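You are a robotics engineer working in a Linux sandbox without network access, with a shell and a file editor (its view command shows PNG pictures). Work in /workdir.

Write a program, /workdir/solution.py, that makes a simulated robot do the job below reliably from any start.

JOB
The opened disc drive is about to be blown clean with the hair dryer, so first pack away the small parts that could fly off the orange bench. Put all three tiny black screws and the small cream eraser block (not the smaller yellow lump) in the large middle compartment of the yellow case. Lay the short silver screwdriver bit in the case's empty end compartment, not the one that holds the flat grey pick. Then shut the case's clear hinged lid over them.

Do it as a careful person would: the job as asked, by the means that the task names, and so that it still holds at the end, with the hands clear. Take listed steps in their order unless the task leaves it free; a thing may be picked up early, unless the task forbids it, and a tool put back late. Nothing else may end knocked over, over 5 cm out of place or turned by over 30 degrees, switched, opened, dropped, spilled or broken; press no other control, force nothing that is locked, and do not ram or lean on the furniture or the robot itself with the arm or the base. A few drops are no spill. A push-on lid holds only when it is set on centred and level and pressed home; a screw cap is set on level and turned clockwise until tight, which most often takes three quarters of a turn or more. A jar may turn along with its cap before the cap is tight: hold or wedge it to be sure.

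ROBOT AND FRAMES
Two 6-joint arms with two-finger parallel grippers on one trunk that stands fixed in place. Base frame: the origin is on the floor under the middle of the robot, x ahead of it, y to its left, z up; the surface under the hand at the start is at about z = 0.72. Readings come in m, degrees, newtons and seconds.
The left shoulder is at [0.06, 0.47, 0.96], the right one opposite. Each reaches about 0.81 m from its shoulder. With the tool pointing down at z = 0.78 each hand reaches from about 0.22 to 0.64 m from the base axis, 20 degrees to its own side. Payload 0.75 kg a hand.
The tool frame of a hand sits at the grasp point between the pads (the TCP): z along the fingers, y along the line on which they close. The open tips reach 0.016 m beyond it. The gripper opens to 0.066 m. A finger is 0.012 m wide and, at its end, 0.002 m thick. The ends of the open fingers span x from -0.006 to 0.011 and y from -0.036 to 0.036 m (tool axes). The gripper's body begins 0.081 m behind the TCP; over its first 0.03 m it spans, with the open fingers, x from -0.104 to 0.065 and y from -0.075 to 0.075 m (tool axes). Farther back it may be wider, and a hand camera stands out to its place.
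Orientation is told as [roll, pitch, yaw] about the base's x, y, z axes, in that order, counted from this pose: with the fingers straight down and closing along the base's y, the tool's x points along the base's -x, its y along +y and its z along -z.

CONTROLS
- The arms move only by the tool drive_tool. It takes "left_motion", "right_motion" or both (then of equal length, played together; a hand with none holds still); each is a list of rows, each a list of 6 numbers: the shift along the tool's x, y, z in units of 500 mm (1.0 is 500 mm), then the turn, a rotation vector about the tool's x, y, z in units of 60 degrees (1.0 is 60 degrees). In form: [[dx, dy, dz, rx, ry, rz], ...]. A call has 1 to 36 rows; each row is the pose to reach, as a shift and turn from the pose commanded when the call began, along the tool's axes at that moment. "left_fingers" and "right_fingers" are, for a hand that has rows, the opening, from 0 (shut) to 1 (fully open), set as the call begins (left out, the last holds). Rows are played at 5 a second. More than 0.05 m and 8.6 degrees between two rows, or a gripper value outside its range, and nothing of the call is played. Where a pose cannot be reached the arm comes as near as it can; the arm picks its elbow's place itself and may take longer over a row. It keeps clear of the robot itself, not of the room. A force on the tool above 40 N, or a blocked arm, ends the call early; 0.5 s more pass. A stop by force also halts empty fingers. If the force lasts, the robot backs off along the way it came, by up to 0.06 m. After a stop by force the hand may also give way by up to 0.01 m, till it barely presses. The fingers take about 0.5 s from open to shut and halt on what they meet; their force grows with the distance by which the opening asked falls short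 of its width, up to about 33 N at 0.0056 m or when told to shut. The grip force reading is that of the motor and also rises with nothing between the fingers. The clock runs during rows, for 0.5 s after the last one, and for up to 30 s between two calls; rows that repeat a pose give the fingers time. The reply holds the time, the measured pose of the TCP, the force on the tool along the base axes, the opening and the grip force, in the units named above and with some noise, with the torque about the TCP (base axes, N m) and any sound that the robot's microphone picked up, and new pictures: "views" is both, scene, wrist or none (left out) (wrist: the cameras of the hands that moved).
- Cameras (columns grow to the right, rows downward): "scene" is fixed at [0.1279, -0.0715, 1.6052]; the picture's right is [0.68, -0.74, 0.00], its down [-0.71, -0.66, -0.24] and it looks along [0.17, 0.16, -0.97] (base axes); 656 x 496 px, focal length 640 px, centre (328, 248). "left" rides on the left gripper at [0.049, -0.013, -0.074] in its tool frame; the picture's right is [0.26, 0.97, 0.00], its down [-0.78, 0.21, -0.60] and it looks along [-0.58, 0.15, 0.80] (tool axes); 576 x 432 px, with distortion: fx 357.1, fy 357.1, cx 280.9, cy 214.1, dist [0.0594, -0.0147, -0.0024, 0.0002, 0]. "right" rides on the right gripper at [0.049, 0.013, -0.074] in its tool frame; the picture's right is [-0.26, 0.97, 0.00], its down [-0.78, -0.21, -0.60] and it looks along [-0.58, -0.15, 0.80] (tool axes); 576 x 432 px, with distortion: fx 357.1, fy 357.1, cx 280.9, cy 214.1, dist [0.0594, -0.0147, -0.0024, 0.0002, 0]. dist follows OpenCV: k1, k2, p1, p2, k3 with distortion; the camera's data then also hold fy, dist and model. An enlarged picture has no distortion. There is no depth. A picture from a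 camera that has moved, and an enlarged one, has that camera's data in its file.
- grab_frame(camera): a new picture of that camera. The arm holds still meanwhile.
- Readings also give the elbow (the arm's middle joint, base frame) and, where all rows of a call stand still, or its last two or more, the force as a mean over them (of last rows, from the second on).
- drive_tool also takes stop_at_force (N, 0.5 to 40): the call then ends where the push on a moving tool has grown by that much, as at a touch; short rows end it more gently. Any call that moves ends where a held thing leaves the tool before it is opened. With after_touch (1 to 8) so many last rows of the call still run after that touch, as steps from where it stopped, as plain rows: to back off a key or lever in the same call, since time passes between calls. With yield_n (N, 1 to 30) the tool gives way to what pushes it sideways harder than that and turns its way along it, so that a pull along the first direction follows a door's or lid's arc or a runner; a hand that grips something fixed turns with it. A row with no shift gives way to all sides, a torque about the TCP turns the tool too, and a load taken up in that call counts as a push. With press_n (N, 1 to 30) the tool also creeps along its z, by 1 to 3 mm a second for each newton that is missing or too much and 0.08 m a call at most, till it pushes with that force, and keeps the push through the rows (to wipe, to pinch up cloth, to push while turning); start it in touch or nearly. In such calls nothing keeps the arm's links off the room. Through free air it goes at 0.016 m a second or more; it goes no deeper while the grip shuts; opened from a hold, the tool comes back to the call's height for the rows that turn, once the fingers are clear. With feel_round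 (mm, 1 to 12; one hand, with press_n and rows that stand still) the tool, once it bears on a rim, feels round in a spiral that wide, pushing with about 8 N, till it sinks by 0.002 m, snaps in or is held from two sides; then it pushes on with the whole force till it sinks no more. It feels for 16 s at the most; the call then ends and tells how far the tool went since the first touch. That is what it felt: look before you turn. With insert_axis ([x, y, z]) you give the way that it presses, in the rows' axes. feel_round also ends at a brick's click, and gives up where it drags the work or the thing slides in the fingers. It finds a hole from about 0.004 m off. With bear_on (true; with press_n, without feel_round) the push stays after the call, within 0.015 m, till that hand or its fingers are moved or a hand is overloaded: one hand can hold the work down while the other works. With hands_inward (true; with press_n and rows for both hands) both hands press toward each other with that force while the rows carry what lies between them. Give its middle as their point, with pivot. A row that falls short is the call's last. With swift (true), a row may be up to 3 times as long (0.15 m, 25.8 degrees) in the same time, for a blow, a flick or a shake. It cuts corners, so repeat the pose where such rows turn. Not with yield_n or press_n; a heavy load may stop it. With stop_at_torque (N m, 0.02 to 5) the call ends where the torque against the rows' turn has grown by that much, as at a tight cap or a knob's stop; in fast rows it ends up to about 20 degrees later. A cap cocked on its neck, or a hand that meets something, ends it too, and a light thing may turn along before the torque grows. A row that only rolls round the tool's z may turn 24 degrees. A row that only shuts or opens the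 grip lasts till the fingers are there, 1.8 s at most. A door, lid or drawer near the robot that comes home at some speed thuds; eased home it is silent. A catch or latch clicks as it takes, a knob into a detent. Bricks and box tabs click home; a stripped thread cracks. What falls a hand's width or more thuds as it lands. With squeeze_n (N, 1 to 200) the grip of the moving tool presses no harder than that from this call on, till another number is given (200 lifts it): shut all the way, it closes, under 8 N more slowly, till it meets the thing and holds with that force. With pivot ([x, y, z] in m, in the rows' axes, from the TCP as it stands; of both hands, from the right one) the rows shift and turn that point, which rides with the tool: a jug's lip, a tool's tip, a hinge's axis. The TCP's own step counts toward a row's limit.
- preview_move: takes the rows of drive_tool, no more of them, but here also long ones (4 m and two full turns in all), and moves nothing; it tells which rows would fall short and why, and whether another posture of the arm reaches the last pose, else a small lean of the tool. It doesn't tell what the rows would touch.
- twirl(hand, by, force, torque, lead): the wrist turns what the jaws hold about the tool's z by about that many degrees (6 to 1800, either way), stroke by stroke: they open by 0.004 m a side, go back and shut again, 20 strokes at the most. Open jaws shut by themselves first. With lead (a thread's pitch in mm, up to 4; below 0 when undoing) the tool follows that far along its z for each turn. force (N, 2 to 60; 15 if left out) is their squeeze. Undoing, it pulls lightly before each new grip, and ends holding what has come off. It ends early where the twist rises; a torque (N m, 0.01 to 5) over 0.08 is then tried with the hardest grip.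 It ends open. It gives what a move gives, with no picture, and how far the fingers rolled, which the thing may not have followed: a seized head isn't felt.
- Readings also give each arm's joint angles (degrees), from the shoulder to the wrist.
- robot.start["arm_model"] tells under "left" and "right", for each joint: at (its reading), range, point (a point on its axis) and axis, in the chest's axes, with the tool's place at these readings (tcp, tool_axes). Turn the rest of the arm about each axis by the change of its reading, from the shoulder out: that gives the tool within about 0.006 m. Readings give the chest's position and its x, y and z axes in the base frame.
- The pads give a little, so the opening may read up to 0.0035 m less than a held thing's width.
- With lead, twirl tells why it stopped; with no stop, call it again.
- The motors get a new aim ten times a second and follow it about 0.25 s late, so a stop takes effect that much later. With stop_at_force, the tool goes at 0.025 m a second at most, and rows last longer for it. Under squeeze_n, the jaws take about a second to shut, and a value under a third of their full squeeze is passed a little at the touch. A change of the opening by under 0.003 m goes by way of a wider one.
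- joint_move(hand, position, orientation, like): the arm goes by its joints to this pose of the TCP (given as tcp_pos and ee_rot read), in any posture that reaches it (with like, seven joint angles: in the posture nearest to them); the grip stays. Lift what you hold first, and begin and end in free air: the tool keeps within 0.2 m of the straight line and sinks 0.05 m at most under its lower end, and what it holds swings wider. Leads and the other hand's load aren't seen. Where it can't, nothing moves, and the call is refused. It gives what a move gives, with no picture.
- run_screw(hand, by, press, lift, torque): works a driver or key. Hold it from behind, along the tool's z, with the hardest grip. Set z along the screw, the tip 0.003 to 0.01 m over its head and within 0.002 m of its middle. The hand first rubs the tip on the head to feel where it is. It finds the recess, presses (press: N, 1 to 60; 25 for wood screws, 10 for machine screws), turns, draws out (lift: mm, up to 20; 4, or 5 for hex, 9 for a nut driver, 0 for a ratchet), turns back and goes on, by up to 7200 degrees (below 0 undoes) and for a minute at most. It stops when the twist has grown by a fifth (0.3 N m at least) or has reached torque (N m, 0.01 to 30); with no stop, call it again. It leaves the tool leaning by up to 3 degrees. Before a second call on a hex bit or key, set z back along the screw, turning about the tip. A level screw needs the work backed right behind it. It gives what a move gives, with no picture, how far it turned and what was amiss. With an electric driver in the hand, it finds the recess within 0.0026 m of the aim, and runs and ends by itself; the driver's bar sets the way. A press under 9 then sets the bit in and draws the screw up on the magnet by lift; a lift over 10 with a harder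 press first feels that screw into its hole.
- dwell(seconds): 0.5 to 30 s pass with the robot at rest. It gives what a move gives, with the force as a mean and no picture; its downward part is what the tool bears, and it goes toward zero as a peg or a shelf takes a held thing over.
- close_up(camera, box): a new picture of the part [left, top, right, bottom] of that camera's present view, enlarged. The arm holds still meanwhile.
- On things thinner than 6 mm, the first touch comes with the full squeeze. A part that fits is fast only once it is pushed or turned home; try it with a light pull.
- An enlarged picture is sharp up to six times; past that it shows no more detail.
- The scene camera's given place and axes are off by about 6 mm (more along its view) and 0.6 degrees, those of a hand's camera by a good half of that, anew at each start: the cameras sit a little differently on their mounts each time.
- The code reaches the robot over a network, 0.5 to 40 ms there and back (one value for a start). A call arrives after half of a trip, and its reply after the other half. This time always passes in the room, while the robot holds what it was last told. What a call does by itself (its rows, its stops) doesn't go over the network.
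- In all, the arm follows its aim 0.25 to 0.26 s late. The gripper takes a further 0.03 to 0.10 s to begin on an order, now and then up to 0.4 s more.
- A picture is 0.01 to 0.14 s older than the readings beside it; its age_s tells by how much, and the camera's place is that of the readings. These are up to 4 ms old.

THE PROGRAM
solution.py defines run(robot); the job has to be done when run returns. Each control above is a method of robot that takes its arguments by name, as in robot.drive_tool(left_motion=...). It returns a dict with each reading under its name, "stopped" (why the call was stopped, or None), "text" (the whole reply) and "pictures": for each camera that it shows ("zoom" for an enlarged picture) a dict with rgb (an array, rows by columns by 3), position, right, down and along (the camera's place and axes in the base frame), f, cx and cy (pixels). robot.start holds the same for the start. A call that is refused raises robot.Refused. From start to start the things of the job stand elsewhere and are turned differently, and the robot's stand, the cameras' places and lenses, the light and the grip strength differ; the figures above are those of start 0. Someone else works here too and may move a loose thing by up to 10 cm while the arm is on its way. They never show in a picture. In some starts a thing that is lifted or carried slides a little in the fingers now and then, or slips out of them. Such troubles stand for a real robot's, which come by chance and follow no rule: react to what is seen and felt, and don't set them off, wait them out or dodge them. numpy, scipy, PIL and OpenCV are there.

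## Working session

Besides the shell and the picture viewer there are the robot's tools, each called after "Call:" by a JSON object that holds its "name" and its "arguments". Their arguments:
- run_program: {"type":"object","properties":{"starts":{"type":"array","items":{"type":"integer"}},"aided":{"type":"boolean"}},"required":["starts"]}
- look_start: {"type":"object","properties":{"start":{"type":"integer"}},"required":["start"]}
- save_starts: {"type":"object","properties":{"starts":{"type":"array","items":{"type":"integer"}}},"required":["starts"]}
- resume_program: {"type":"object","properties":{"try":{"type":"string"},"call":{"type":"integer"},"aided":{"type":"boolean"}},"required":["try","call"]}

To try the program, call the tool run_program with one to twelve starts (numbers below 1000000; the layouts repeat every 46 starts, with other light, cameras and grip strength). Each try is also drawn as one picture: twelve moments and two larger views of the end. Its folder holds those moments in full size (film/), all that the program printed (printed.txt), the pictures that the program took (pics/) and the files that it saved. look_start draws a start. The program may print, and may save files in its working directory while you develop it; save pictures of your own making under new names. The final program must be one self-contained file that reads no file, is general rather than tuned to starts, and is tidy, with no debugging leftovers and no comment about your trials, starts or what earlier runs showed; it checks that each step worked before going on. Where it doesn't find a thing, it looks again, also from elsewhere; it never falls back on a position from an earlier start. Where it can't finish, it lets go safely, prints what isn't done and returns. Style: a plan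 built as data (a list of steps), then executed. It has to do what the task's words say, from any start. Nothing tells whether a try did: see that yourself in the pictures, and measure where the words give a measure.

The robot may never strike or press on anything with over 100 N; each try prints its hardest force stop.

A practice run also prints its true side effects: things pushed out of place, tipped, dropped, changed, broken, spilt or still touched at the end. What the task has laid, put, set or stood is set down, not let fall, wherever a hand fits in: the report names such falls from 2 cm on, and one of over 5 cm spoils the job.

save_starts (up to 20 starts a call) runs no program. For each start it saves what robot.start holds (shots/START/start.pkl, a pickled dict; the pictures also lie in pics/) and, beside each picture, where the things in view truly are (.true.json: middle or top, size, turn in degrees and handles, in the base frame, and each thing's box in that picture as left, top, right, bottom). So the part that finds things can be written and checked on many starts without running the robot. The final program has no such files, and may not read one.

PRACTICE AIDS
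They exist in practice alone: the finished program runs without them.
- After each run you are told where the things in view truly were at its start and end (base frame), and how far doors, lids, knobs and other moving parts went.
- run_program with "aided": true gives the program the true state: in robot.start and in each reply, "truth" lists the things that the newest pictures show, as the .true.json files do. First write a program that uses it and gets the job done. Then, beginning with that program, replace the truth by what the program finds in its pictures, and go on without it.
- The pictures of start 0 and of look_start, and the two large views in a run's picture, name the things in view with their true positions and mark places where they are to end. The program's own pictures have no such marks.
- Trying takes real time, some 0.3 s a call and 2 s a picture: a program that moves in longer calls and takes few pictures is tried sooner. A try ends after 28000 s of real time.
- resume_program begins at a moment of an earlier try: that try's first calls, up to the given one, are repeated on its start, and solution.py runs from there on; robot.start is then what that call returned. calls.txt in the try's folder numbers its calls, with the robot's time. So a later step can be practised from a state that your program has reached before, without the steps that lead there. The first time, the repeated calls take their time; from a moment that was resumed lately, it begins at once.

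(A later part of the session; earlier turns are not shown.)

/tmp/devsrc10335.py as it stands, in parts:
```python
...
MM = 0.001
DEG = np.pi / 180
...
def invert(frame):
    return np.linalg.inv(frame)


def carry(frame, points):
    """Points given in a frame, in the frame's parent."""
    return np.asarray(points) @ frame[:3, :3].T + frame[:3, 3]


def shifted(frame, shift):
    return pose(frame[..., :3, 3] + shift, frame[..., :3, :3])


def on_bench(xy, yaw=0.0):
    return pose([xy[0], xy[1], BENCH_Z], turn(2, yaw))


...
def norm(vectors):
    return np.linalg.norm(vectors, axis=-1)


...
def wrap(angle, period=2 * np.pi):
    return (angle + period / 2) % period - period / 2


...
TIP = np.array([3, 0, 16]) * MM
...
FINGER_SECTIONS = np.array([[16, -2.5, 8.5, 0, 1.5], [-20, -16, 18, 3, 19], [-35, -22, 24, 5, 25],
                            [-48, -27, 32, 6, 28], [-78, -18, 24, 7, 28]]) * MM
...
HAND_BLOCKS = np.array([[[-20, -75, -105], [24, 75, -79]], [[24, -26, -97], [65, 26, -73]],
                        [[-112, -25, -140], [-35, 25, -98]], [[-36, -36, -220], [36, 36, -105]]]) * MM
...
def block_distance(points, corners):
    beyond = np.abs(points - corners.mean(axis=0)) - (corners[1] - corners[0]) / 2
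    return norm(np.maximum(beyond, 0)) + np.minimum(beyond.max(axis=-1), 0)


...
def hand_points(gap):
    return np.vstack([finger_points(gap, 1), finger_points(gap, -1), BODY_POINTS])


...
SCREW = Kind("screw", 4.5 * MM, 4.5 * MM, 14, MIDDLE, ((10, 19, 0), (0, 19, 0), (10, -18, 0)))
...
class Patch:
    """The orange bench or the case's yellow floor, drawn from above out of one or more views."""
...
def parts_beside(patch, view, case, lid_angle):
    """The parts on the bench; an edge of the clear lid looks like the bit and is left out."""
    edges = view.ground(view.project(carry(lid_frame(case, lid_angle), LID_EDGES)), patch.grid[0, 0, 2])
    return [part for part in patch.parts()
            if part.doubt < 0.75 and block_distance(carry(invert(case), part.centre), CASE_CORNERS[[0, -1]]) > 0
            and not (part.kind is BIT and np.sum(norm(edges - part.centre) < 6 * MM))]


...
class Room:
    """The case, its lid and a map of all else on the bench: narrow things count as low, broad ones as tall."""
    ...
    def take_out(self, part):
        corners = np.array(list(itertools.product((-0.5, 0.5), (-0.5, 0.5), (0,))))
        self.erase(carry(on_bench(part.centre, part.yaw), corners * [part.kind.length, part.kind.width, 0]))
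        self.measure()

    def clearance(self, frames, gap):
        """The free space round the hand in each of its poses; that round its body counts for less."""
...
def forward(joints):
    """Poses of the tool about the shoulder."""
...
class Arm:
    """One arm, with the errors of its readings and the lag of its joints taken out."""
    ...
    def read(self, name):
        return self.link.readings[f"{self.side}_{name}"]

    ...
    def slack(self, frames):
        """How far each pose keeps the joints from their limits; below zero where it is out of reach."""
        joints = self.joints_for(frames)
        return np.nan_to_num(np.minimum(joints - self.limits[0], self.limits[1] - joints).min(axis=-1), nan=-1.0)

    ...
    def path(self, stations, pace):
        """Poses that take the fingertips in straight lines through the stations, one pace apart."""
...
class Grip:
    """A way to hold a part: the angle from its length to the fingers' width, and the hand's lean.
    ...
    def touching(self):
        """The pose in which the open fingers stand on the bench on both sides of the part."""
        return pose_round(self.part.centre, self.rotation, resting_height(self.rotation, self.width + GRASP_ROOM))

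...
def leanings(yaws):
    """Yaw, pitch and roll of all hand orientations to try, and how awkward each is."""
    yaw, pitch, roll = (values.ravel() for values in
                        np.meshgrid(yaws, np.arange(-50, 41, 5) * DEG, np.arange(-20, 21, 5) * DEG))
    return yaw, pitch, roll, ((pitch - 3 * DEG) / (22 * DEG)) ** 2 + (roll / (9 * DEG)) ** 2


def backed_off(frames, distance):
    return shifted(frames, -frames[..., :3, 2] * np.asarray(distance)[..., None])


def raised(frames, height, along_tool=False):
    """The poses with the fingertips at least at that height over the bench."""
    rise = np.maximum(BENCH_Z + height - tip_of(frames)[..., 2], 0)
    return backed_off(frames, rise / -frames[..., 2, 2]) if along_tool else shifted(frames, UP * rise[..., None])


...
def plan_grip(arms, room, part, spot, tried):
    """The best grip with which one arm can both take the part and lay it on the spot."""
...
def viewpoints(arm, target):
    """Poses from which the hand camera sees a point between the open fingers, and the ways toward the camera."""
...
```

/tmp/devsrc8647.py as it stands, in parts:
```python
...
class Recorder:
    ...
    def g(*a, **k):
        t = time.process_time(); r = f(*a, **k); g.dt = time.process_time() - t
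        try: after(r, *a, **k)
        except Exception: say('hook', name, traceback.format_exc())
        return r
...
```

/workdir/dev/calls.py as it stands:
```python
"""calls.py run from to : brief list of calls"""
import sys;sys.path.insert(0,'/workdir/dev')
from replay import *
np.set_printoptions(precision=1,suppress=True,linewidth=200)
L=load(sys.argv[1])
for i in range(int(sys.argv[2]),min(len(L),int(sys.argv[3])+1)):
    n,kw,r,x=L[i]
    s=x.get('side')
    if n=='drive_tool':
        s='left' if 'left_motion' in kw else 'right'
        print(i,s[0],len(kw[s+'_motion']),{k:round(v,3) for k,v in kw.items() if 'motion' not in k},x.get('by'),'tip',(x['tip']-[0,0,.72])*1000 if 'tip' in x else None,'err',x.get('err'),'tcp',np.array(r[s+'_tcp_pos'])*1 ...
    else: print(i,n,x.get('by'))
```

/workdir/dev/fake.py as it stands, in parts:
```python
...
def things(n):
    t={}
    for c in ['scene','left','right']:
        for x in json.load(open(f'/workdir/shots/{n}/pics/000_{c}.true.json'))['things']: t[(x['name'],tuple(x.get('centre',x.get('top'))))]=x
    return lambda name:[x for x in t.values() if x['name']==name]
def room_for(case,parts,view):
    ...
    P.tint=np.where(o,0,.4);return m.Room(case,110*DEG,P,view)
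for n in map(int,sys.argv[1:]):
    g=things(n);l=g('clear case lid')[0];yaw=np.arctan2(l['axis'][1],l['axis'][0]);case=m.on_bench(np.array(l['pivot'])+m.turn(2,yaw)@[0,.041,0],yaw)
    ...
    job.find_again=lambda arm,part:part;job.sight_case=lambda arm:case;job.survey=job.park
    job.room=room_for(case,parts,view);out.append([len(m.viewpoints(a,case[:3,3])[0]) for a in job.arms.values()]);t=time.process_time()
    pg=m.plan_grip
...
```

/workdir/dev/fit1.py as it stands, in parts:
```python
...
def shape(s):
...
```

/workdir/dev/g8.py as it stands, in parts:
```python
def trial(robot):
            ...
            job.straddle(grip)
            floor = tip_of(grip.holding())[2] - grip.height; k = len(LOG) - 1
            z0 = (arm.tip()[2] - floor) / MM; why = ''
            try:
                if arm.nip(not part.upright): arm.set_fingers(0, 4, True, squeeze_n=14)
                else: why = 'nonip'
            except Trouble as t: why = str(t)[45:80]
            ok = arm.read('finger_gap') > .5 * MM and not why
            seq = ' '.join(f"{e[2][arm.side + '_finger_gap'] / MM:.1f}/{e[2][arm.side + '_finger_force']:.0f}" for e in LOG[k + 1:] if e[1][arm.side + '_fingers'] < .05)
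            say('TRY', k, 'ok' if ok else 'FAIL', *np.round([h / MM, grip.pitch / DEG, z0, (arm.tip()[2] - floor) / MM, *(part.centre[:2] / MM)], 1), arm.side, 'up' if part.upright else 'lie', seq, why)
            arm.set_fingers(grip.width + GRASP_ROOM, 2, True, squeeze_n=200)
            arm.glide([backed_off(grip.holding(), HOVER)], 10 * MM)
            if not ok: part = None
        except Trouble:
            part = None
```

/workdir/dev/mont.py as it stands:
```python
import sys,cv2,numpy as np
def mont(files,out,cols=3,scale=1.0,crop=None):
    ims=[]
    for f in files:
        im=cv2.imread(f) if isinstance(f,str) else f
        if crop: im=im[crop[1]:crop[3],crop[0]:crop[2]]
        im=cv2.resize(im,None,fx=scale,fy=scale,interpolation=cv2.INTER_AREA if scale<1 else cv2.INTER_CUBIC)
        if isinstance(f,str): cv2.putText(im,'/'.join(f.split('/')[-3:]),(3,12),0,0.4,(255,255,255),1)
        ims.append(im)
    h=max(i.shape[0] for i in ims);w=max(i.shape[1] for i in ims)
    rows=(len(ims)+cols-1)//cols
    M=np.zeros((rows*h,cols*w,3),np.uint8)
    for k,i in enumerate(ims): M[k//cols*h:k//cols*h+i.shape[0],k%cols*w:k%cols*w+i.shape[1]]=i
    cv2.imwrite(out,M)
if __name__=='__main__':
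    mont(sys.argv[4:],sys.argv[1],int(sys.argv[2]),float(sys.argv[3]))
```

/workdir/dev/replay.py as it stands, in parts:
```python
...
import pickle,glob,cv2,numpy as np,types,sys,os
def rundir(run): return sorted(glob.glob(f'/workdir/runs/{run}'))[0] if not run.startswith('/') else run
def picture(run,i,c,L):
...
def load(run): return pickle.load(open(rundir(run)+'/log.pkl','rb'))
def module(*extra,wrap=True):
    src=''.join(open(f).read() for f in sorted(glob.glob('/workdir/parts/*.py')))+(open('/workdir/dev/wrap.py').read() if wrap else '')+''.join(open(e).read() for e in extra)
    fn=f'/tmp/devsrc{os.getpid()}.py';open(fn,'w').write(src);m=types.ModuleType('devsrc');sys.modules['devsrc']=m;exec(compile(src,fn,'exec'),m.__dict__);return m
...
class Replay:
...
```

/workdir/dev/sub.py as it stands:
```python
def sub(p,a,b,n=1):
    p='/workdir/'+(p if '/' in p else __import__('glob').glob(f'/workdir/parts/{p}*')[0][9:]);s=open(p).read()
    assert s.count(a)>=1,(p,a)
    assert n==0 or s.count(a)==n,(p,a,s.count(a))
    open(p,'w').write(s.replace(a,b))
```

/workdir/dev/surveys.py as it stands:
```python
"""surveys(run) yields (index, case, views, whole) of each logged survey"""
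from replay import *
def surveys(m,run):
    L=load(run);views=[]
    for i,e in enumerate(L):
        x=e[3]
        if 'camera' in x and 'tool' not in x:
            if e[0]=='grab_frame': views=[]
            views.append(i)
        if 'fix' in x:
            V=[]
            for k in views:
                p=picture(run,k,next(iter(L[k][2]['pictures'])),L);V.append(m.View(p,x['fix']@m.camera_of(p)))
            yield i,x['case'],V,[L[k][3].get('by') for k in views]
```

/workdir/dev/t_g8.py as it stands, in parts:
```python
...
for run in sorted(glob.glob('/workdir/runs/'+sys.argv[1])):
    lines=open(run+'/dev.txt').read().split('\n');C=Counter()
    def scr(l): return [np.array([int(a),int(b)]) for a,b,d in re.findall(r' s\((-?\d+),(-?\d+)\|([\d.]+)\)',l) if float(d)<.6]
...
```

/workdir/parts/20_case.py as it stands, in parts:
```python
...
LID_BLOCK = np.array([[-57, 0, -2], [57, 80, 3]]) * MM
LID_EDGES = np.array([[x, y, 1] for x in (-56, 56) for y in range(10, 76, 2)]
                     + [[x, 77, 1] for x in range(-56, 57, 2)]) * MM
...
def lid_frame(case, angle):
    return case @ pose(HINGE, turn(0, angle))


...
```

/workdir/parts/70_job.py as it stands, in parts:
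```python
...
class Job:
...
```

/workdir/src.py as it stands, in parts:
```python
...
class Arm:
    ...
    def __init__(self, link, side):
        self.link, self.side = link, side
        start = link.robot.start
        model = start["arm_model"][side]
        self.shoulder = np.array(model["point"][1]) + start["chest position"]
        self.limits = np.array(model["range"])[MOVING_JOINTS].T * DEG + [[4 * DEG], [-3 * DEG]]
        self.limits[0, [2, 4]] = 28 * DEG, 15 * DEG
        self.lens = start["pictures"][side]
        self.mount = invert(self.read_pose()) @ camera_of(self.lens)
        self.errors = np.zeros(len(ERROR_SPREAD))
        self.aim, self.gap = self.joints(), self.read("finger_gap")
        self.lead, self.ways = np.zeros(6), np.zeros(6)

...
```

```bash
cd /workdir && python dev/calls.py 030_start118 134 163; cat > /tmp/c.py <<'EOF'
import sys;sys.path.insert(0,'/workdir/dev')
from replay import *
np.set_printoptions(precision=0,suppress=True,linewidth=200)
m=module(wrap=False);L=load('030_start118');case=L[133][3]['case']
for i in range(134,163):
    x=L[i][3]
    if 'tip' in x: print(i,m.carry(m.invert(case),x['tip'])/m.MM,end=' ')
EOF
python /tmp/c.py; python dev/show.py 030_start118 4 0.6 124 136 148 165
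```

```text
134 r 26 {'right_fingers': 0.235} move/travel tip [ 554.  -159.5  136.1] err [-0.6  0.4  1.1] tcp [ 546.5 -168.3  869.9] F [-22.3 -12.3  -1.2] gap 15.5 0.1  
135 r 9 {} move/travel tip [ 553.7 -133.9   33.3] err [-0.7  0.1  1.8] tcp [ 545.5 -142.5  767.3] F [-18.3 -10.8   5.5] gap 15.5 0.0  
136 close_up find_again
137 r 7 {} move/straddle tip [ 554.8 -129.2   15.9] err [-0.4 -0.1  0.8] tcp [ 546.4 -137.8  749.8] F [-19.6 -12.4   5. ] gap 15.5 0.1  
138 r 7 {} move/straddle tip [ 556.3 -125.1    7.3] err [1.2 0.9 0.3] tcp [ 547.8 -133.7  741.2] F [-20.6 -14.    4.8] gap 15.5 0.0  
139 r 2 {} glide/g tip [ 557.  -124.8    6.3] err [1.9 1.2 3.8] tcp [ 548.4 -133.4  740.2] F [0.6 1.2 7.3] gap 15.5 0.1  
140 r 4 {} move/straddle tip [ 555.5 -125.5    6.5] err [ 0.3  0.4 -0.6] tcp [ 547.  -134.2  740.4] F [12.1  6.8 -7.7] gap 15.5 0.1  
141 r 3 {'squeeze_n': 200, 'right_fingers': 0.02} None tip None err None tcp [ 547.4 -134.   740.8] F [-11.1  -6.   -0.3] gap 1.8 2.1  
142 r 6 {'squeeze_n': 14, 'right_fingers': 0.0} None tip None err None tcp [ 547.5 -134.   740.9] F [8.  4.1 0.2] gap 0.7 33.3  
143 r 9 {} move/lift tip [ 555.9 -132.    30.5] err [ 0.6  0.2 -1.5] tcp [ 547.4 -140.7  764.4] F [24.1 14.4 -9. ] gap 0.7 32.8  
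144 r 10 {} move/carry_over tip [ 483.7 -241.1   31. ] err [-1.5  0.1 -1. ] tcp [ 477.9 -248.3  765.9] F [15.6  7.8 -8.3] gap 0.7 32.9  
145 r 12 {} move/carry_over tip [ 375.  -240.8   30.8] err [-0.3 -0.1 -1.2] tcp [ 370.4 -248.4  766.2] F [11.6  8.3 -8.9] gap 0.7 33.2  
146 r 20 {} move/carry_over tip [378.3 -51.9  33.1] err [ 2.1 -1.1  1.1] tcp [372.  -60.1 768.9] F [ -9.2 -15.3   3.8] gap 0.7 33.0  
147 r 10 {} move/carry_over tip [496.9 -79.   33.7] err [0.  0.3 1.7] tcp [490.9 -85.8 769.4] F [-17.8 -16.    3.5] gap 0.7 33.2  
148 close_up sight_case
149 r 2 {} move/put_back tip [496.9 -79.   33.7] err [ 0.1 -0.  -0. ] tcp [491.  -85.8 769.4] F [-18.1 -16.3   4.1] gap 0.7 33.3  
150 r 2 {} glide/g tip [497.4 -78.9  33.8] err [0.4 0.1 0.1] tcp [491.4 -85.7 769.5] F [-13.3 -13.3   3.7] gap 0.7 32.7  
151 r 2 {} glide/g tip [497.3 -78.7  32.5] err [0.4 0.3 1.8] tcp [491.3 -85.5 768.2] F [ 0.7 -0.1  4.7] gap 0.7 33.2  
152 r 2 {} glide/g tip [497.6 -77.6  29.3] err [0.6 1.4 1.6] tcp [491.5 -84.4 765. ] F [-4.  -2.4  4.9] gap 0.7 33.2  
153 r 2 {} glide/g tip [497.6 -78.5  25.7] err [0.6 0.5 1. ] tcp [491.6 -85.3 761.4] F [-4.  -3.3  5. ] gap 0.7 32.7  
154 r 2 {} glide/g tip [497.8 -79.2  22.7] err [ 0.9 -0.1  1. ] tcp [491.8 -85.9 758.4] F [3.3 2.5 4.8] gap 0.7 32.8  
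155 r 2 {} glide/g tip [496.5 -79.5  19.2] err [-0.5 -0.5  0.5] tcp [490.5 -86.2 754.9] F [-4.1 -4.2  5. ] gap 0.7 33.0  
156 r 2 {} glide/g tip [496.4 -79.1  16.2] err [-0.6 -0.1  0.5] tcp [490.4 -85.8 751.9] F [-4.  -2.3  5.2] gap 0.7 33.3  
157 r 2 {} glide/g tip [496.4 -79.2  13.4] err [-0.6 -0.2  0.7] tcp [490.4 -85.9 749.1] F [-4.  -2.7  5.5] gap 0.7 33.2  
158 r 2 {} glide/g tip [496.4 -79.4  10.6] err [-0.5 -0.4  0.9] tcp [490.4 -86.1 746.3] F [-4.2 -2.5  4.5] gap 0.7 33.3  
159 r 2 {} glide/g tip [497.  -79.2   9. ] err [ 0.1 -0.2  2.3] tcp [491.  -85.9 744.7] F [-5.  -4.1  7.2] gap 0.7 33.3  
160 r 2 {} glide/g tip [497.7 -78.7   8.6] err [0.8 0.3 4.9] tcp [491.6 -85.4 744.3] F [-8.9 -7.7  9.1] gap 0.7 32.7  
161 r 4 {'right_fingers': 0.086} None tip None err None tcp [491.3 -85.4 743. ] F [-2.8 -2.1 -2.6] gap 5.8 0.1  
162 r 11 {} move/travel tip [496.9 -78.3 133.5] err [-0.6  0.3 -1.5] tcp [491.3 -85.4 869.2] F [ 1.2  0.9 -8.6] gap 5.8 0.0  
163 r 16 {'right_fingers': 1.0} move/travel tip [ 276.4 -398.7  244.2] err [-0.6  1.3  0.2] tcp [ 278.  -411.5  979.4] F [11.4  4.7  0.7] gap 65.9 0.0  
134 [ 68. -98. 136.] 135 [ 68. -72.  33.] 137 [ 69. -68.  16.] 138 [ 71. -64.   7.] 139 [ 71. -63.   6.] 140 [ 70. -64.   6.] 143 [ 70. -70.  31.] 144 [  -2. -180.   31.] 145 [-110. -180.   31.] 146 [-108.    9.   33.] 147 [ 11. -18.  34.] 149 [ 11. -18.  34.] 150 [ 11. -18.  34.] 151 [ 11. -17.  33.] 152 [ 12. -16.  29.] 153 [ 12. -17.  26.] 154 [ 12. -18.  23.] 155 [ 10. -18.  19.] 156 [ 10. -18.  16.] 157 [ 10. -18.  13.] 158 [ 10. -18.  11.] 159 [ 11. -18.   9.] 160 [ 12. -17.   9.] 162 [ 11. -17. 134.] 4
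```

View /workdir/view/a.png

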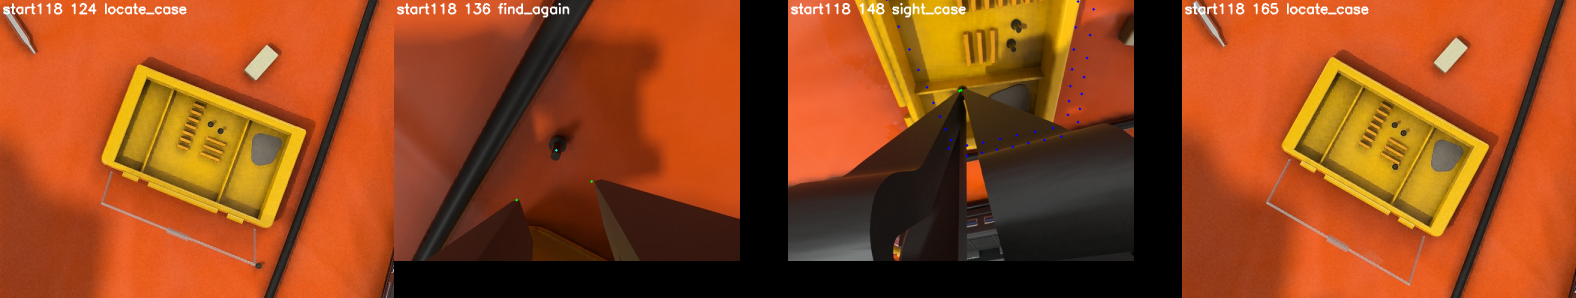

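```bash
cd /workdir && cat > dev/t_poke.py <<'EOF'
"""least distance of the lid's edges from the solid hand along logged moves, against the sampled-point model"""
import sys;sys.path.insert(0,'/workdir/dev')
from replay import *
np.set_printoptions(precision=0,suppress=True,linewidth=200)
m=module(wrap=False);MM=m.MM
def hand_distance(points,gap):
    x,y,z=np.moveaxis(points,-1,0)
    low,high,_,outer=(np.interp(-z,-m.FINGER_SECTIONS[:,0],m.FINGER_SECTIONS[:,k]) for k in range(1,5))
    b=np.stack([np.maximum(low-x,x-high),abs(y)-gap/2-outer,np.maximum(z-.016,-.08-z)],-1)
    return np.array([m.norm(np.maximum(b,0))+np.minimum(b.max(-1),0)]+[m.block_distance(points,k) for k in m.HAND_BLOCKS])
for run in sorted(sum((glob.glob('/workdir/runs/'+a) for a in sys.argv[1:]),[])):
    L=load(run);case=None;out=[];T=open(run+'/dev.txt').read().split('\n');end=next((int(l.split()[0]) for l in T if l.split()[1:2]==['lid']),len(L));q={}
    lids=[int(l.split(' lid ')[1].split()[0]) for l in T if ' survey ' in l]
    for i,e in enumerate(L[:end]):
        x=e[3]
        if 'fix' in x: case=x['case']
        if 'errors' in x: E=x['errors'];q[x['side']]=E
        if 'path' in x and case is not None and len(q)==2:
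            s=x['side'];sh=np.array(L[0][2]['arm_model'][s]['point'][1])+L[0][2]['chest position'];E=q[s];P=x['path']
            P=np.vstack([np.linspace(a,b,5) for a,b in zip(P,P[1:])]) if len(P)>1 else P
            F=m.shifted(m.forward(P+E[:6]),sh+E[12:]);gap=e[2][s+'_finger_gap'];lf=m.lid_frame(case,110*m.DEG)
            pts=m.hand_points(gap)@np.swapaxes(F[:,:3,:3],1,2)+F[:,None,:3,3]
            a=m.block_distance(m.carry(m.invert(lf),pts),m.LID_BLOCK).min()
            loc=(m.carry(lf,m.LID_EDGES)-F[:,None,:3,3])@F[:,:3,:3];d=hand_distance(loc,gap);k=np.unravel_index(d.argmin(),d.shape)
            if d.min()<5*MM: out.append(f'{i}:{a/MM:.0f}/{d.min()/MM:.0f} b{k[0]}{loc[k[1:]]/MM}')
    if out or max(lids)>113: print(os.path.basename(run),sorted(set(lids)),*out)
EOF
python dev/t_poke.py '020*' '023*' '025*' '027*' '030*'
```

```text
020_start52 [3, 111, 113] 194:2/1 b2[ 57.   9. -72.]
023_start63 [0, 110, 111, 112] 158:6/1 b1[  5. -70. -78.] 160:5/5 b1[  6. -70. -74.]
023_start66 [1, 109] 126:6/2 b3[-68.   3. -96.]
025_start133 [1, 110, 111] 127:7/1 b1[  5.  65. -78.] 129:10/4 b1[  1.  65. -75.]
025_start68 [2, 109] 127:6/2 b1[  1.  70. -77.]
025_start71 [0, 109] 140:3/3 b0[ 35.  -7. -48.] 141:4/4 b0[ 36.  -7. -48.] 143:4/4 b0[ 35.  -8. -47.]
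025_start95 [1, 108, 109, 110] 109:2/2 b0[ 34. -10. -48.] 110:2/3 b0[ 35. -10. -48.] 111:3/5 b0[ 36. -10. -49.] 112:2/3 b0[ 35. -10. -47.] 113:2/3 b0[ 35. -10. -47.] 114:2/3 b0[ 35. -10. -47.] 115:2/3 b0[ 35. -10. -47.] 116:2/3 b0[ 35. -10. -47.] 118:3/5 b0[ 37.  -7. -48.] 125:5/-3 b1[  8.  59. -82.] 127:10/3 b1[  3.  59. -76.]
027_start80 [1, 109, 110] 146:4/2 b1[  2.  71. -77.]
030_start118 [0, 111, 120] 135:4/-5 b0[-19.  -4. -39.] 137:4/-8 b0[-18.  -3. -48.] 138:5/-8 b0[-19.  -4. -49.] 139:4/-7 b0[-20.  -5. -48.] 140:5/-8 b0[-19.  -4. -47.] 143:-2/-9 b0[-18.  -2. -48.] 144:3/1 b0[-23. -17. -36.] 160:4/5 b1[ 24. -51. -74.] 214:-2/2 b3[-114.   25.  -98.] 215:-1/2 b3[-114.   26. -106.] 216:-2/2 b3[-114.   25. -116.] 217:-2/1 b3[-113.   25. -119.] 219:-0/3 b3[-115.   25.  -98.]
030_start91 [0, 110, 111] 195:4/1 b2[ 58.  11. -72.]
030_start93 [0, 109, 110] 83:4/3 b0[-30.   2. -48.] 84:5/3 b0[-30.   4. -48.] 87:6/4 b0[-31.   5. -48.] 88:6/4 b0[-31.   5. -48.] 89:6/4 b0[-31.   5. -48.] 90:6/4 b0[-31.   5. -48.] 93:2/3 b0[-30.   3. -47.]
030_start94 [1, 109] 98:7/2 b3[-68.   3. -96.]
030_start97 [1, 109] 98:7/3 b3[-68.   2. -95.]
030_start98 [0, 111] 221:4/4 b2[ 58.  11. -69.]
```

```bash
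cd /workdir && cat > /tmp/e.py <<'EOF'
import sys;sys.path.insert(0,'/workdir/dev')
from sub import sub
sub('10','''def block_distance(points, corners):
    beyond = np.abs(points - corners.mean(axis=0)) - (corners[1] - corners[0]) / 2
    return norm(np.maximum(beyond, 0)) + np.minimum(beyond.max(axis=-1), 0)
''','''def block_distance(points, corners):
    beyond = np.maximum(corners[0] - points, points - corners[1])
    return norm(np.maximum(beyond, 0)) + np.minimum(beyond.max(axis=-1), 0)
''')
sub('10','''def tip_of(frames):''','''def hand_distance(points, gap):
    """How far points lie from the hand; the fingers and the space between them count as one solid."""
    low, high, _, outer = finger_section(points[..., 2])
    corners = [(low, -gap / 2 - outer, FINGER_SECTIONS[-1, 0]), (high, gap / 2 + outer, TIP[2])]
    fingers = [np.stack(np.broadcast_arrays(*corner), axis=-1) for corner in corners]
    return np.min([block_distance(points, block) for block in (fingers, *HAND_BLOCKS)], axis=0)


def tip_of(frames):''')
sub('10','''def finger_points(gap, side):''','''def finger_section(z):
    return [np.interp(-z, -FINGER_SECTIONS[:, 0], column) for column in FINGER_SECTIONS.T[1:]]


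def finger_points(gap, side):''')
sub('10','''    low, high, inner, outer = (np.interp(-heights, -FINGER_SECTIONS[:, 0], FINGER_SECTIONS[:, k])
                               for k in range(1, 5))
''','''    low, high, inner, outer = finger_section(heights)
''')
sub('40','''        in_lid = carry(invert(lid_frame(self.case, self.lid_angle)), points)
        spaces.append(block_distance(in_lid, LID_BLOCK) - 2 * MM)
''','''        lid = lid_frame(self.case, self.lid_angle)
        spaces.append(block_distance(carry(invert(lid), points), LID_BLOCK) - 2 * MM)
''')
sub('40','''        return (free * np.where(shape[:, 2] < -70 * MM, 0.6, 1)).min(axis=-1)
''','''        free *= np.where(shape[:, 2] < -70 * MM, 0.6, 1)
        # The thin lid could also reach in between the hand's points.
        edges = (carry(lid, LID_EDGES[::2]) - frames[..., None, :3, 3]) @ frames[..., :3, :3]
        return np.minimum(free.min(axis=-1), hand_distance(edges, gap).min(axis=-1) - 3 * MM)
''')
EOF
python /tmp/e.py; sed -n 40,70p dev/fake.py; (OMP_NUM_THREADS=1 python dev/fake.py $(seq 0 22) > /tmp/f1.txt 2>&1 &  OMP_NUM_THREADS=1 python dev/fake.py $(seq 23 45) > /tmp/f2.txt 2>&1; wait); cat /tmp/f1.txt /tmp/f2.txt | cut -c1-170
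```

```text
    def spy(*a):
        G=pg(*a);out.append(f'{a[2].kind.name[0]}{G.arm.side[0].upper()}{G.pitch/DEG:.0f},{G.roll/DEG:.0f}');R.width=G.width-MM;return G
    m.plan_grip=spy;k=0;sf=m.Arm.set_fingers
    def spy2(arm,gap,*a,**k):
        if gap>.002: out[-1]+=f' z{(arm.tip()[2]-.72)/MM:.0f}'
        return sf(arm,gap,*a,**k)
    m.Arm.set_fingers=spy2
    while parts:
        job.room=room_for(case,parts,view);p=parts.pop(0);k+=1;job.tried=[]
        try: job.transfer(p,p.kind.spots[(n+k)%len(p.kind.spots)]);job.park()
        except m.Trouble as e: out.append(f'!! {e} {p.centre[:2]/MM} {m.carry(m.invert(case),p.centre)[:2]/MM} {p.yaw/DEG}');job.room=None;job.park()
    m.plan_grip=pg;m.Arm.set_fingers=sf;job.room=room_for(case,parts,view)
    try: job.shut_lid()
    except m.Trouble as e: out.append(f'!! {e}')
    print(n,case[:2,3]/MM,round(yaw/DEG),*out,'free',round(R.worst/MM,1),'t',round(time.process_time()-t),flush=True)
0 [380. -70.] 0 [393, 1081] eR-15,0 z8 bL20,5 z15 free 1.4 t 6
1 [480. -70.] 0 [166, 700] sR-15,-5 z-4 z-4 z-4 z-4 z-4 z-4 z-4 z-4 z-4 !! the fingers do not feel the screw [474.  -9.] [-6. 61.] 174.0 sR20,0 z-2 z-2 z-2 z-2 z-2 z-2 z-
2 [459.   7.] 45 [511, 454] sR25,0 z-2 z-2 z-2 z-2 z-2 z-2 z-2 z-2 z-2 !! the fingers do not feel the screw [577. -89.] [  16. -151.] -178.0 eL-5,0 z9 bR-10,5 z11 free 1.
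3 [459.  78.] 45 [835, 181] sL0,0 z-3 z-3 z-3 z-3 z-3 z-3 z-3 z-3 z-3 !! the fingers do not feel the screw [308.  31.] [-140.   74.] 179.0 sR40,15 z-0 z-0 z-0 z-0 z-0 z-0
4 [480. -70.] 0 [167, 700] sL0,0 z-3 z-3 z-3 z-3 z-3 z-3 z-3 z-3 z-3 !! the fingers do not feel the screw [413. 194.] [-67. 264.] 124.0 sR-10,0 z-3 z-3 z-3 z-3 z-3 z-3 z-
5 [495. -28.] 45 [251, 463] sL-5,0 z-3 z-3 z-3 z-3 z-3 z-3 z-3 z-3 z-3 !! the fingers do not feel the screw [453.  63.] [35. 94.] 111.0 sL-5,0 z-3 z-3 z-3 z-3 z-3 z-3 z-3
6 [480. -70.] 0 [163, 698] sR35,0 z-1 z-1 z-1 z-1 z-1 z-1 z-1 z-1 z-1 !! the fingers do not feel the screw [402. 103.] [-78. 173.] -42.0 sR0,0 z-3 z-3 z-3 z-3 z-3 z-3 z-3
7 [380. -70.] 0 [395, 1077] sL0,0 z-3 z-3 z-3 z-3 z-3 z-3 z-3 z-3 z-3 !! the fingers do not feel the screw [326. 188.] [-54. 258.] -47.0 sR-5,0 z-3 z-3 z-3 z-3 z-3 z-3 z-
8 [480. -70.] 0 [165, 700] sL0,0 z-3 z-3 z-3 z-3 z-3 z-3 z-3 z-3 z-3 !! the fingers do not feel the screw [391. 188.] [-89. 258.] 23.0 sR25,0 z-2 z-2 z-2 z-2 z-2 z-2 z-2 
9 [459.   7.] 45 [513, 454] eL-5,0 z9 bL20,-5 z15 free 1.2 t 5
10 [380. -70.] 0 [393, 1076] sR-5,0 z-3 z-3 z-3 z-3 z-3 z-3 z-3 z-3 z-3 !! the fingers do not feel the screw [ 443. -294.] [  63. -224.] 119.0 eR20,5 z9 bL10,0 z15 free 1
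11 [480. -70.] 0 [166, 698] sR0,0 z-3 z-3 z-3 z-3 z-3 z-3 z-3 z-3 z-3 !! the fingers do not feel the screw [ 540. -268.] [  60. -198.] -136.0 eR40,-10 z14 bL-10,0 z16 fre
12 [480. -70.] 0 [165, 697] sR-10,0 z-3 z-3 z-3 z-3 z-3 z-3 z-3 z-3 z-3 !! the fingers do not feel the screw [ 428. -165.] [-52. -95.] -5.0 eR30,10 z12 bR20,5 z15 free 1.
13 [380. -70.] 0 [393, 1076] sR0,0 z-3 z-3 z-3 z-3 z-3 z-3 z-3 z-3 z-3 !! the fingers do not feel the screw [ 421. -276.] [  41. -206.] -26.0 eL10,0 z9 bL-10,5 z13 free 0
14 [459.   7.] 45 [508, 454] sL-5,0 z-3 z-3 z-3 z-3 z-3 z-3 z-3 z-3 z-3 !! the fingers do not feel the screw [421.  78.] [23. 77.] 126.0 eL-10,0 z9 bL-10,-15 z16 free 1.6
15 [495.  43.] 45 [524, 205] eL-10,0 z8 bL-10,0 z15 free 1.6 t 4
16 [495. -28.] 45 [251, 462] sL5,0 z-3 z-3 z-3 z-3 z-3 z-3 z-3 z-3 z-3 !! the fingers do not feel the screw [429. 122.] [ 59. 153.] 10.0 sR-5,0 z-3 z-3 z-3 z-3 z-3 z-3 z-
17 [495. -28.] 45 [250, 463] eR15,10 z12 bR5,0 z11 free 1.0 t 6
18 [380. -70.] 0 [393, 1077] sL0,0 z-3 z-3 z-3 z-3 z-3 z-3 z-3 z-3 z-3 !! the fingers do not feel the screw [436. 168.] [ 56. 238.] -3.0 sR5,-5 z-3 z-3 z-3 z-3 z-3 z-3 z-
19 [495. -28.] 45 [252, 462] sL-5,0 z-3 z-3 z-3 z-3 z-3 z-3 z-3 z-3 z-3 !! the fingers do not feel the screw [448. 101.] [ 58. 124.] -5.0 eR-15,-5 z8 bR5,0 z11 free 1.0 t
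20 [459.   7.] 45 [510, 456] sR30,0 z-1 z-1 z-1 z-1 z-1 z-1 z-1 z-1 z-1 !! the fingers do not feel the screw [ 614. -121.] [  19. -200.] 79.0 eL-10,0 z9 bL-5,0 z15 free 1
21 [459.   7.] 45 [510, 455] sR0,0 z-3 z-3 z-3 z-3 z-3 z-3 z-3 z-3 z-3 !! the fingers do not feel the screw [ 428. -209.] [-175. -131.] 29.000000000000004 eL-10,0 z9 bR5,
22 [459.   7.] 45 [507, 455] sL-5,0 z-3 z-3 z-3 z-3 z-3 z-3 z-3 z-3 z-3 !! the fingers do not feel the screw [399.  57.] [-7. 78.] -87.0 sR0,0 z-3 z-3 z-3 z-3 z-3 z-3 z-3
23 [380. -70.] 0 [393, 1078] sR5,0 z-3 z-3 z-3 z-3 z-3 z-3 z-3 z-3 z-3 !! the fingers do not feel the screw [ 437. -219.] [  57. -149.] -26.0 eR20,-5 z10 bR-10,5 z14 free
24 [ 430. -120.] 0 [120, 1129] sR40,0 z-0 z-0 z-0 z-0 z-0 z-0 z-0 z-0 z-0 !! the fingers do not feel the screw [481.  79.] [ 51. 199.] -139.0 eR5,-10 z9 bR30,-5 z15 free 
25 [459.   7.] 45 [512, 454] eL-10,0 z9 bR5,0 z11 free 1.0 t 6
26 [480. -70.] 0 [166, 701] sR25,0 z-2 z-2 z-2 z-2 z-2 z-2 z-2 z-2 z-2 !! the fingers do not feel the screw [329. 107.] [-151.  177.] -136.0 eR-20,-5 z9 bR5,0 z10 free 0.
27 [424.  43.] 45 [819, 414] sL0,0 z-3 z-3 z-3 z-3 z-3 z-3 z-3 z-3 z-3 !! the fingers do not feel the screw [378. 147.] [ 41. 106.] -104.0 sR0,0 z-3 z-3 z-3 z-3 z-3 z-3 z
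28 [380. -70.] 0 [393, 1077] sL0,0 z-3 z-3 z-3 z-3 z-3 z-3 z-3 z-3 z-3 !! the fingers do not feel the screw [303. 203.] [-77. 273.] 94.0 sL0,0 z-3 z-3 z-3 z-3 z-3 z-3 z-3
29 [495. -28.] 45 [251, 464] eL-5,0 z11 bR0,-5 z12 free 1.0 t 5
30 [480. -70.] 0 [166, 698] sL0,0 z-3 z-3 z-3 z-3 z-3 z-3 z-3 z-3 z-3 !! the fingers do not feel the screw [407. 122.] [-73. 192.] -176.0 eR25,-5 z11 bR-5,0 z10 free 0.7 
31 [459.   8.] 45 [514, 453] sR0,0 z-3 z-3 z-3 z-3 z-3 z-3 z-3 z-3 z-3 !! the fingers do not feel the screw [ 431. -115.] [-107.  -67.] 149.0 eL-5,0 z7 bL-5,0 z15 free 1.
32 [380. -70.] 0 [394, 1078] sL0,0 z-3 z-3 z-3 z-3 z-3 z-3 z-3 z-3 z-3 !! the fingers do not feel the screw [414. 153.] [ 34. 223.] 88.0 sR0,0 z-3 z-3 z-3 z-3 z-3 z-3 z-3
33 [495. -28.] 45 [251, 464] sR0,0 z-3 z-3 z-3 z-3 z-3 z-3 z-3 z-3 z-3 !! the fingers do not feel the screw [ 476. -213.] [-144. -117.] 117.0 eR-25,-5 z10 bR0,-10 z11 fre
34 [459.   8.] 45 [514, 453] sR-5,0 z-3 z-3 z-3 z-3 z-3 z-3 z-3 z-3 z-3 !! the fingers do not feel the screw [ 494. -115.] [ -62. -112.] 96.0 eL5,-5 z8 bL-10,0 z15 free 1
35 [480. -70.] 0 [164, 699] sR25,0 z-2 z-2 z-2 z-2 z-2 z-2 z-2 z-2 z-2 !! the fingers do not feel the screw [437.  55.] [-43. 125.] 96.0 sR0,0 z-3 z-3 z-3 z-3 z-3 z-3 z-3
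36 [459.   7.] 45 [511, 454] eL-5,0 z9 bR5,0 z11 free 1.0 t 6
37 [480. -70.] 0 [167, 697] sR0,0 z-3 z-3 z-3 z-3 z-3 z-3 z-3 z-3 z-3 !! the fingers do not feel the screw [ 500. -314.] [  20. -244.] 102.0 eR20,0 z8 bR-15,-5 z14 free 1
38 [480. -70.] 0 [165, 701] sL-10,0 z-3 z-3 z-3 z-3 z-3 z-3 z-3 z-3 z-3 !! the fingers do not feel the screw [537. 127.] [ 57. 197.] 31.0 sL0,0 z-3 z-3 z-3 z-3 z-3 z-3 z-
39 [495. -28.] 45 [253, 465] sL0,0 z-3 z-3 z-3 z-3 z-3 z-3 z-3 z-3 z-3 !! the fingers do not feel the screw [399. 147.] [ 56. 192.] 73.0 eR-20,0 z8 bR0,-5 z12 free 1.0 t 
40 [480. -70.] 0 [164, 696] sR-15,0 z-2 z-2 z-2 z-2 z-2 z-2 z-2 z-2 z-2 !! the fingers do not feel the screw [379.  59.] [-101.  129.] 59.99999999999999 sR30,0 z-1 z-1 z-
41 [530.   8.] 45 [260, 212] sR0,0 z-3 z-3 z-3 z-3 z-3 z-3 z-3 z-3 z-3 !! the fingers do not feel the screw [ 493. -170.] [-152. -100.] -9.0 eR-20,-5 z10 bL-10,-5 z17 fre
42 [459.  78.] 45 [836, 180] sL0,0 z-3 z-3 z-3 z-3 z-3 z-3 z-3 z-3 z-3 !! the fingers do not feel the screw [355. 126.] [-40. 107.] -86.0 sL30,5 z-3 z-3 z-3 z-3 z-3 z-3 z
43 [480. -70.] 0 [167, 701] sR25,0 z-2 z-2 z-2 z-2 z-2 z-2 z-2 z-2 z-2 !! the fingers do not feel the screw [359. 104.] [-121.  174.] -85.0 sR-10,0 z-3 z-3 z-3 z-3 z-3 z-
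44 [480. -70.] 0 [163, 699] eR20,0 z8 bR5,0 z10 free 0.7 t 6
45 [480. -70.] 0 [165, 701] sL0,0 z-3 z-3 z-3 z-3 z-3 z-3 z-3 z-3 z-3 !! the fingers do not feel the screw [424. 213.] [-56. 283.] -25.0 eR30,-5 z11 bR-15,5 z14 free 0.9 
```

```bash
cd /workdir && cat > /tmp/e.py <<'EOF'
s=open('/workdir/dev/fake.py').read()
s=s.replace("""    for c in ['scene','left','right']:
        for x in json.load(open(f'/workdir/shots/{n}/pics/000_{c}.true.json'))['things']: t[(x['name'],tuple(x.get('centre',x.get('top'))))]=x
""","""    for k in [int(d) for d in os.listdir('/workdir/shots') if int(d)%46==n%46]:
      for c in ['scene','left','right']:
        for x in json.load(open(f'/workdir/shots/{k}/pics/000_{c}.true.json'))['things']:
            p=np.array(x.get('centre',x.get('top')))
            if not any(a==x['name'] and m.norm(p-b)<.004 for a,b in t): t[(x['name'],tuple(p))]=x
""").replace("for n in map(int","m.Arm.nip=lambda *a,**k:True\nfor n in map(int").replace("out.append([len(m.viewpoints(a,case[:3,3])[0]) for a in job.arms.values()]);","").replace("print(n,case[:2,3]/MM,round(yaw/DEG),*out,'free',round(R.worst/MM,1),'t',round(time.process_time()-t),flush=True)","print(n,*[o for o in out if os.environ.get('ALL') or '!!' in o or o[0]=='s'],round(R.worst/MM,1),flush=True)")
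open('/workdir/dev/fake.py','w').write(s)
EOF
python /tmp/e.py; (OMP_NUM_THREADS=1 python dev/fake.py $(seq 0 22) > /tmp/f1.txt 2>&1 &  OMP_NUM_THREADS=1 python dev/fake.py $(seq 23 45) > /tmp/f2.txt 2>&1; wait); cat /tmp/f1.txt /tmp/f2.txt | sed 's/ z[0-9]*//g' | cut -c1-170
```

```text
0 1.4
1 sR35,0 sR-15,-5 sR20,0 0.0
2 sL0,0 sR25,0 1.0
3 sL0,0 sR40,15 sL0,0 0.7
4 sR-10,0 sL0,0 sR0,0 1.3
5 sL-5,0 sL-5,0 1.0
6 sL-10,0 sR35,0 sR0,0 1.1
7 sL0,0 sR-5,0 1.0
8 sL0,0 sR25,0 sR30,0 0.7
9 sR-10,0 1.2
10 sR-5,0 1.5
11 sR0,0 1.2
12 sL-5,0 sR-10,0 1.0
13 sR0,0 0.9
14 sL-5,0 1.6
15 sL-5,0 sR35,0 1.6
16 sL5,0 sR-5,0 1.0
17 1.0
18 sR5,-5 sL0,0 0.2
19 sL-5,0 sR35,0 1.0
20 sL-5,0 sR30,0 1.3
21 sR0,0 sL0,0 1.0
22 sL-5,0 sR0,0 1.0
23 sR5,0 1.7
24 sR40,0 sR30,0 1.2
25 sR40,10 1.0
26 sL0,0 sR25,0 !! no arm can take the screw where it lies [ 550. -136.] [ 70. -66.] -100.0 0.7
27 sL0,0 sR0,0 1.0
28 sR0,0 sL0,0 sL0,0 1.6
29 1.0
30 sL0,0 sR30,0 sR0,0 0.7
31 sL0,0 sR0,0 1.3
32 sL0,0 sR0,0 1.6
33 sR0,0 sR-5,0 1.0
34 sR-5,0 1.6
35 sR25,0 sL0,0 sR0,0 0.7
36 sR20,0 1.0
37 sL0,0 sR30,0 sR0,0 1.6
38 sL-10,0 sL0,0 sR0,0 1.1
39 sL0,0 sR-5,0 1.0
40 sR-15,0 sR30,0 sR0,0 0.7
41 sR0,0 sL0,0 1.6
42 sL0,0 sL-5,0 sL30,5 0.7
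43 sR25,0 sR-10,0 sR0,0 1.3
44 0.7
45 sL0,0 0.9
```

```bash
cd /workdir && cat > dev/t_opt.py <<'EOF'
"""t_opt.py run survey x y: grips for the screw near x,y (mm)"""
import sys;sys.path.insert(0,'/workdir/dev')
from replay import *
from surveys import surveys
np.set_printoptions(precision=0,suppress=True,linewidth=200)
m=module(wrap=False);MM=m.MM;DEG=m.DEG
run,idx,x,y=sys.argv[1:5];L=load(run);R=Replay(run);job=m.Job(R)
for e in L:
    if 'errors' in e[3]: job.arms[e[3]['side']].errors=e[3]['errors']
case,V=[(c,v) for i,c,v,by in surveys(m,run) if i==int(idx)][0]
patch=m.Patch(V[3:],m.on_bench(m.WORK_MIDDLE),*m.WORK_HALF,.5*MM);room=m.Room(case,110*DEG,patch,V[0])
part=min(m.parts_beside(patch,V[0],case,110*DEG),key=lambda p:m.norm(p.centre[:2]/MM-[float(x),float(y)]));room.take_out(part)
print(m.carry(m.invert(case),part.centre)/MM)
for arm in job.arms.values():
    *ang,costs=m.leanings(np.arange(0,360,15)*DEG);g=m.Grip(arm,part,*ang);F=g.touching()
    st=np.array([F,m.backed_off(F,m.HOVER/2),m.backed_off(F,m.HOVER),m.raised(F,m.TRAVEL_HEIGHT,True)]);sl=arm.slack(st);ok=np.flatnonzero(sl[:3].min(0)>0)
    fr=np.concatenate([room.clearance(st[:,b],g.width+m.GRASP_ROOM) for b in np.array_split(ok,20)],axis=1)
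    for j in np.argsort(-np.minimum(fr.min(0),.004)+costs[ok]*.0002)[:10]: k=ok[j];print(arm.side,np.array([m.wrap(part.yaw+ang[0][k]),ang[1][k],ang[2][k]])/DEG,round(costs[k],1),fr[:,j]/MM*10,sl[:,k]/DEG)
try: g=m.plan_grip(job.arms.values(),room,part,m.SCREW.spots[2],[]);print(g.arm.side,np.array([m.wrap(part.yaw+g.across),g.pitch,g.roll])/DEG)
except m.Trouble as t: print(t)
EOF
python dev/t_opt.py 030_start118 133 555 -127
```

```text
[ 69. -66.   3.]
right [ 75. -40. -15.] 6.6 [ 43.  87. 129. 916.] [ 5.  6.  6. 13.]
right [ 75. -45. -15.] 7.5 [ 43. 101. 168. 862.] [10. 10. 11. 18.]
right [ 90. -30. -15.] 5.0 [ 34.  53. 101. 771.] [15. 15. 16. 24.]
right [ 75. -40. -10.] 5.1 [ 34.  88. 135. 920.] [10. 11. 11. 19.]
right [135. -25. -20.] 6.6 [ 36.  82. 135. 757.] [ 6.  8. 10. 22.]
right [ 90. -35. -20.] 7.9 [ 39.  97. 170. 917.] [11. 11. 11. 19.]
right [ 75. -40. -20.] 8.8 [ 47.  88. 130. 898.] [2. 2. 3. 8.]
right [ 90. -35. -15.] 5.8 [ 34.  85. 171. 850.] [15. 17. 17. 26.]
right [ 75. -45. -10.] 6.0 [ 34.  91. 158. 878.] [13. 14. 14. 23.]
right [-45.  25.  20.] 5.9 [ 34.  41. 118. 757.] [ 5.  7.  9. 21.]
right [-105.   40.    5.]
```

```bash
cd /workdir && grep -H ' seen screw' runs/02[6-9]*/dev.txt runs/030*/dev.txt | awk '{print $NF, $1, ($(NF-1)=="up"?"up":"lie")}' | sort -n | sed 's#runs/##; s#/dev.txt##' | head -24 | tr '\n' ';'; grep -h ' seen screw' runs/02[6-9]*/dev.txt runs/030*/dev.txt | wc -l; python dev/show.py 030_start118 4 0.6 120 177 193 197; grep -v '!!' runs/030_start93/dev.txt | cut -c1-150 | sed -n 4,32p
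```

```text
0.59 030_start118:193 lie;0.7 026_start70:162 up;0.7 026_start70:215 up;0.71 026_start70:189 up;0.71 030_start93:199 lie;0.72 030_start93:195 lie;0.78 026_start70:261 up;0.78 026_start70:336 up;0.78 026_start70:340 lie;0.78 026_start70:392 up;0.78 026_start72:67 up;0.8 026_start70:265 lie;0.81 026_start70:396 lie;0.81 026_start73:850 up;0.81 027_start85:139 lie;0.81 029_start66:1017 lie;0.82 026_start70:286 lie;0.82 029_start66:806 lie;0.83 029_start66:769 lie;0.83 029_start66:782 lie;0.83 029_start66:794 lie;0.84 026_start72:166 lie;0.84 026_start72:170 lie;0.84 026_start76:448 lie;950
4
46 grip screw [338.25 136.25] right [180.  35.   0.] t 1.3
50   seen screw [-1.04 -3.41] 0.0 up 0.91
54   touch [ 0.92  0.73 -0.3 ]
63 TROUBLE the fingers do not feel the screw
79 survey [477.72 -69.32] -0.1 lid 109 s(427,-151|0.24) s(471,-7|0.25) s(341,144|0.27) s(716,414|0.72) b(334,-451|0.23) b(427,-448|0.32) b(366,-41|0.0
79 grip screw [ 427.  -151.5] right [345. -15.  -5.] t 1.0
82   seen screw [ 0.68 -0.7 ] 0.0 up 0.94
86   touch [1.33 0.25 1.4 ]
93   holds 0.001 z 31
98   case off [-0.42  0.28  0.3 ] 0.3
100   holds 0.001 z 27
101   glide [10.3  19.56 10.07] err [0.54 1.02 1.07]
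103   glide [10.3  19.56 32.  ] err [-1.03  1.46 -2.87]
119 survey [477.73 -67.97] 0.2 lid 110 s(471,-7|0.25) s(340,144|0.27) s(716,414|0.73) b(334,-451|0.23) b(427,-448|0.33) b(366,-41|0.02) e(547,127|0.15
119 grip screw [471.25  -7.25] right [345. -15.  -5.] t 1.1
122   seen screw [-0.31 -0.39] 0.0 up 0.92
127   touch [1.34 1.08 0.74]
137 TROUBLE the fingers do not feel the screw
153 survey [477.73 -67.98] 0.2 lid 110 s(488,-11|0.27) s(341,144|0.27) s(716,414|0.73) b(334,-451|0.23) b(427,-448|0.32) b(366,-41|0.02) e(547,127|0.1
153 grip screw [341.08 144.78] left [210.   0.   0.] t 1.0
156   seen screw [ 0.72 -2.49] 1.6  0.91
156 grip screw [341.79 142.29] left [180.   0.   0.] t 1.5
160   seen screw [-0.35 -0.34] 0.0  0.88
164   touch [-0.68  1.58  1.1 ]
167   holds 0.0031 z 31
170   case off [-0.21 -0.26  0.1 ] 0.1
174   holds 0.0031 z 22
175   glide [ 0.21 16.63 14.95] err [-0.86  1.32 -1.5 ]
177   glide [ 0.21 16.63 32.  ] err [ 0.41 -0.53 -0.12]
```

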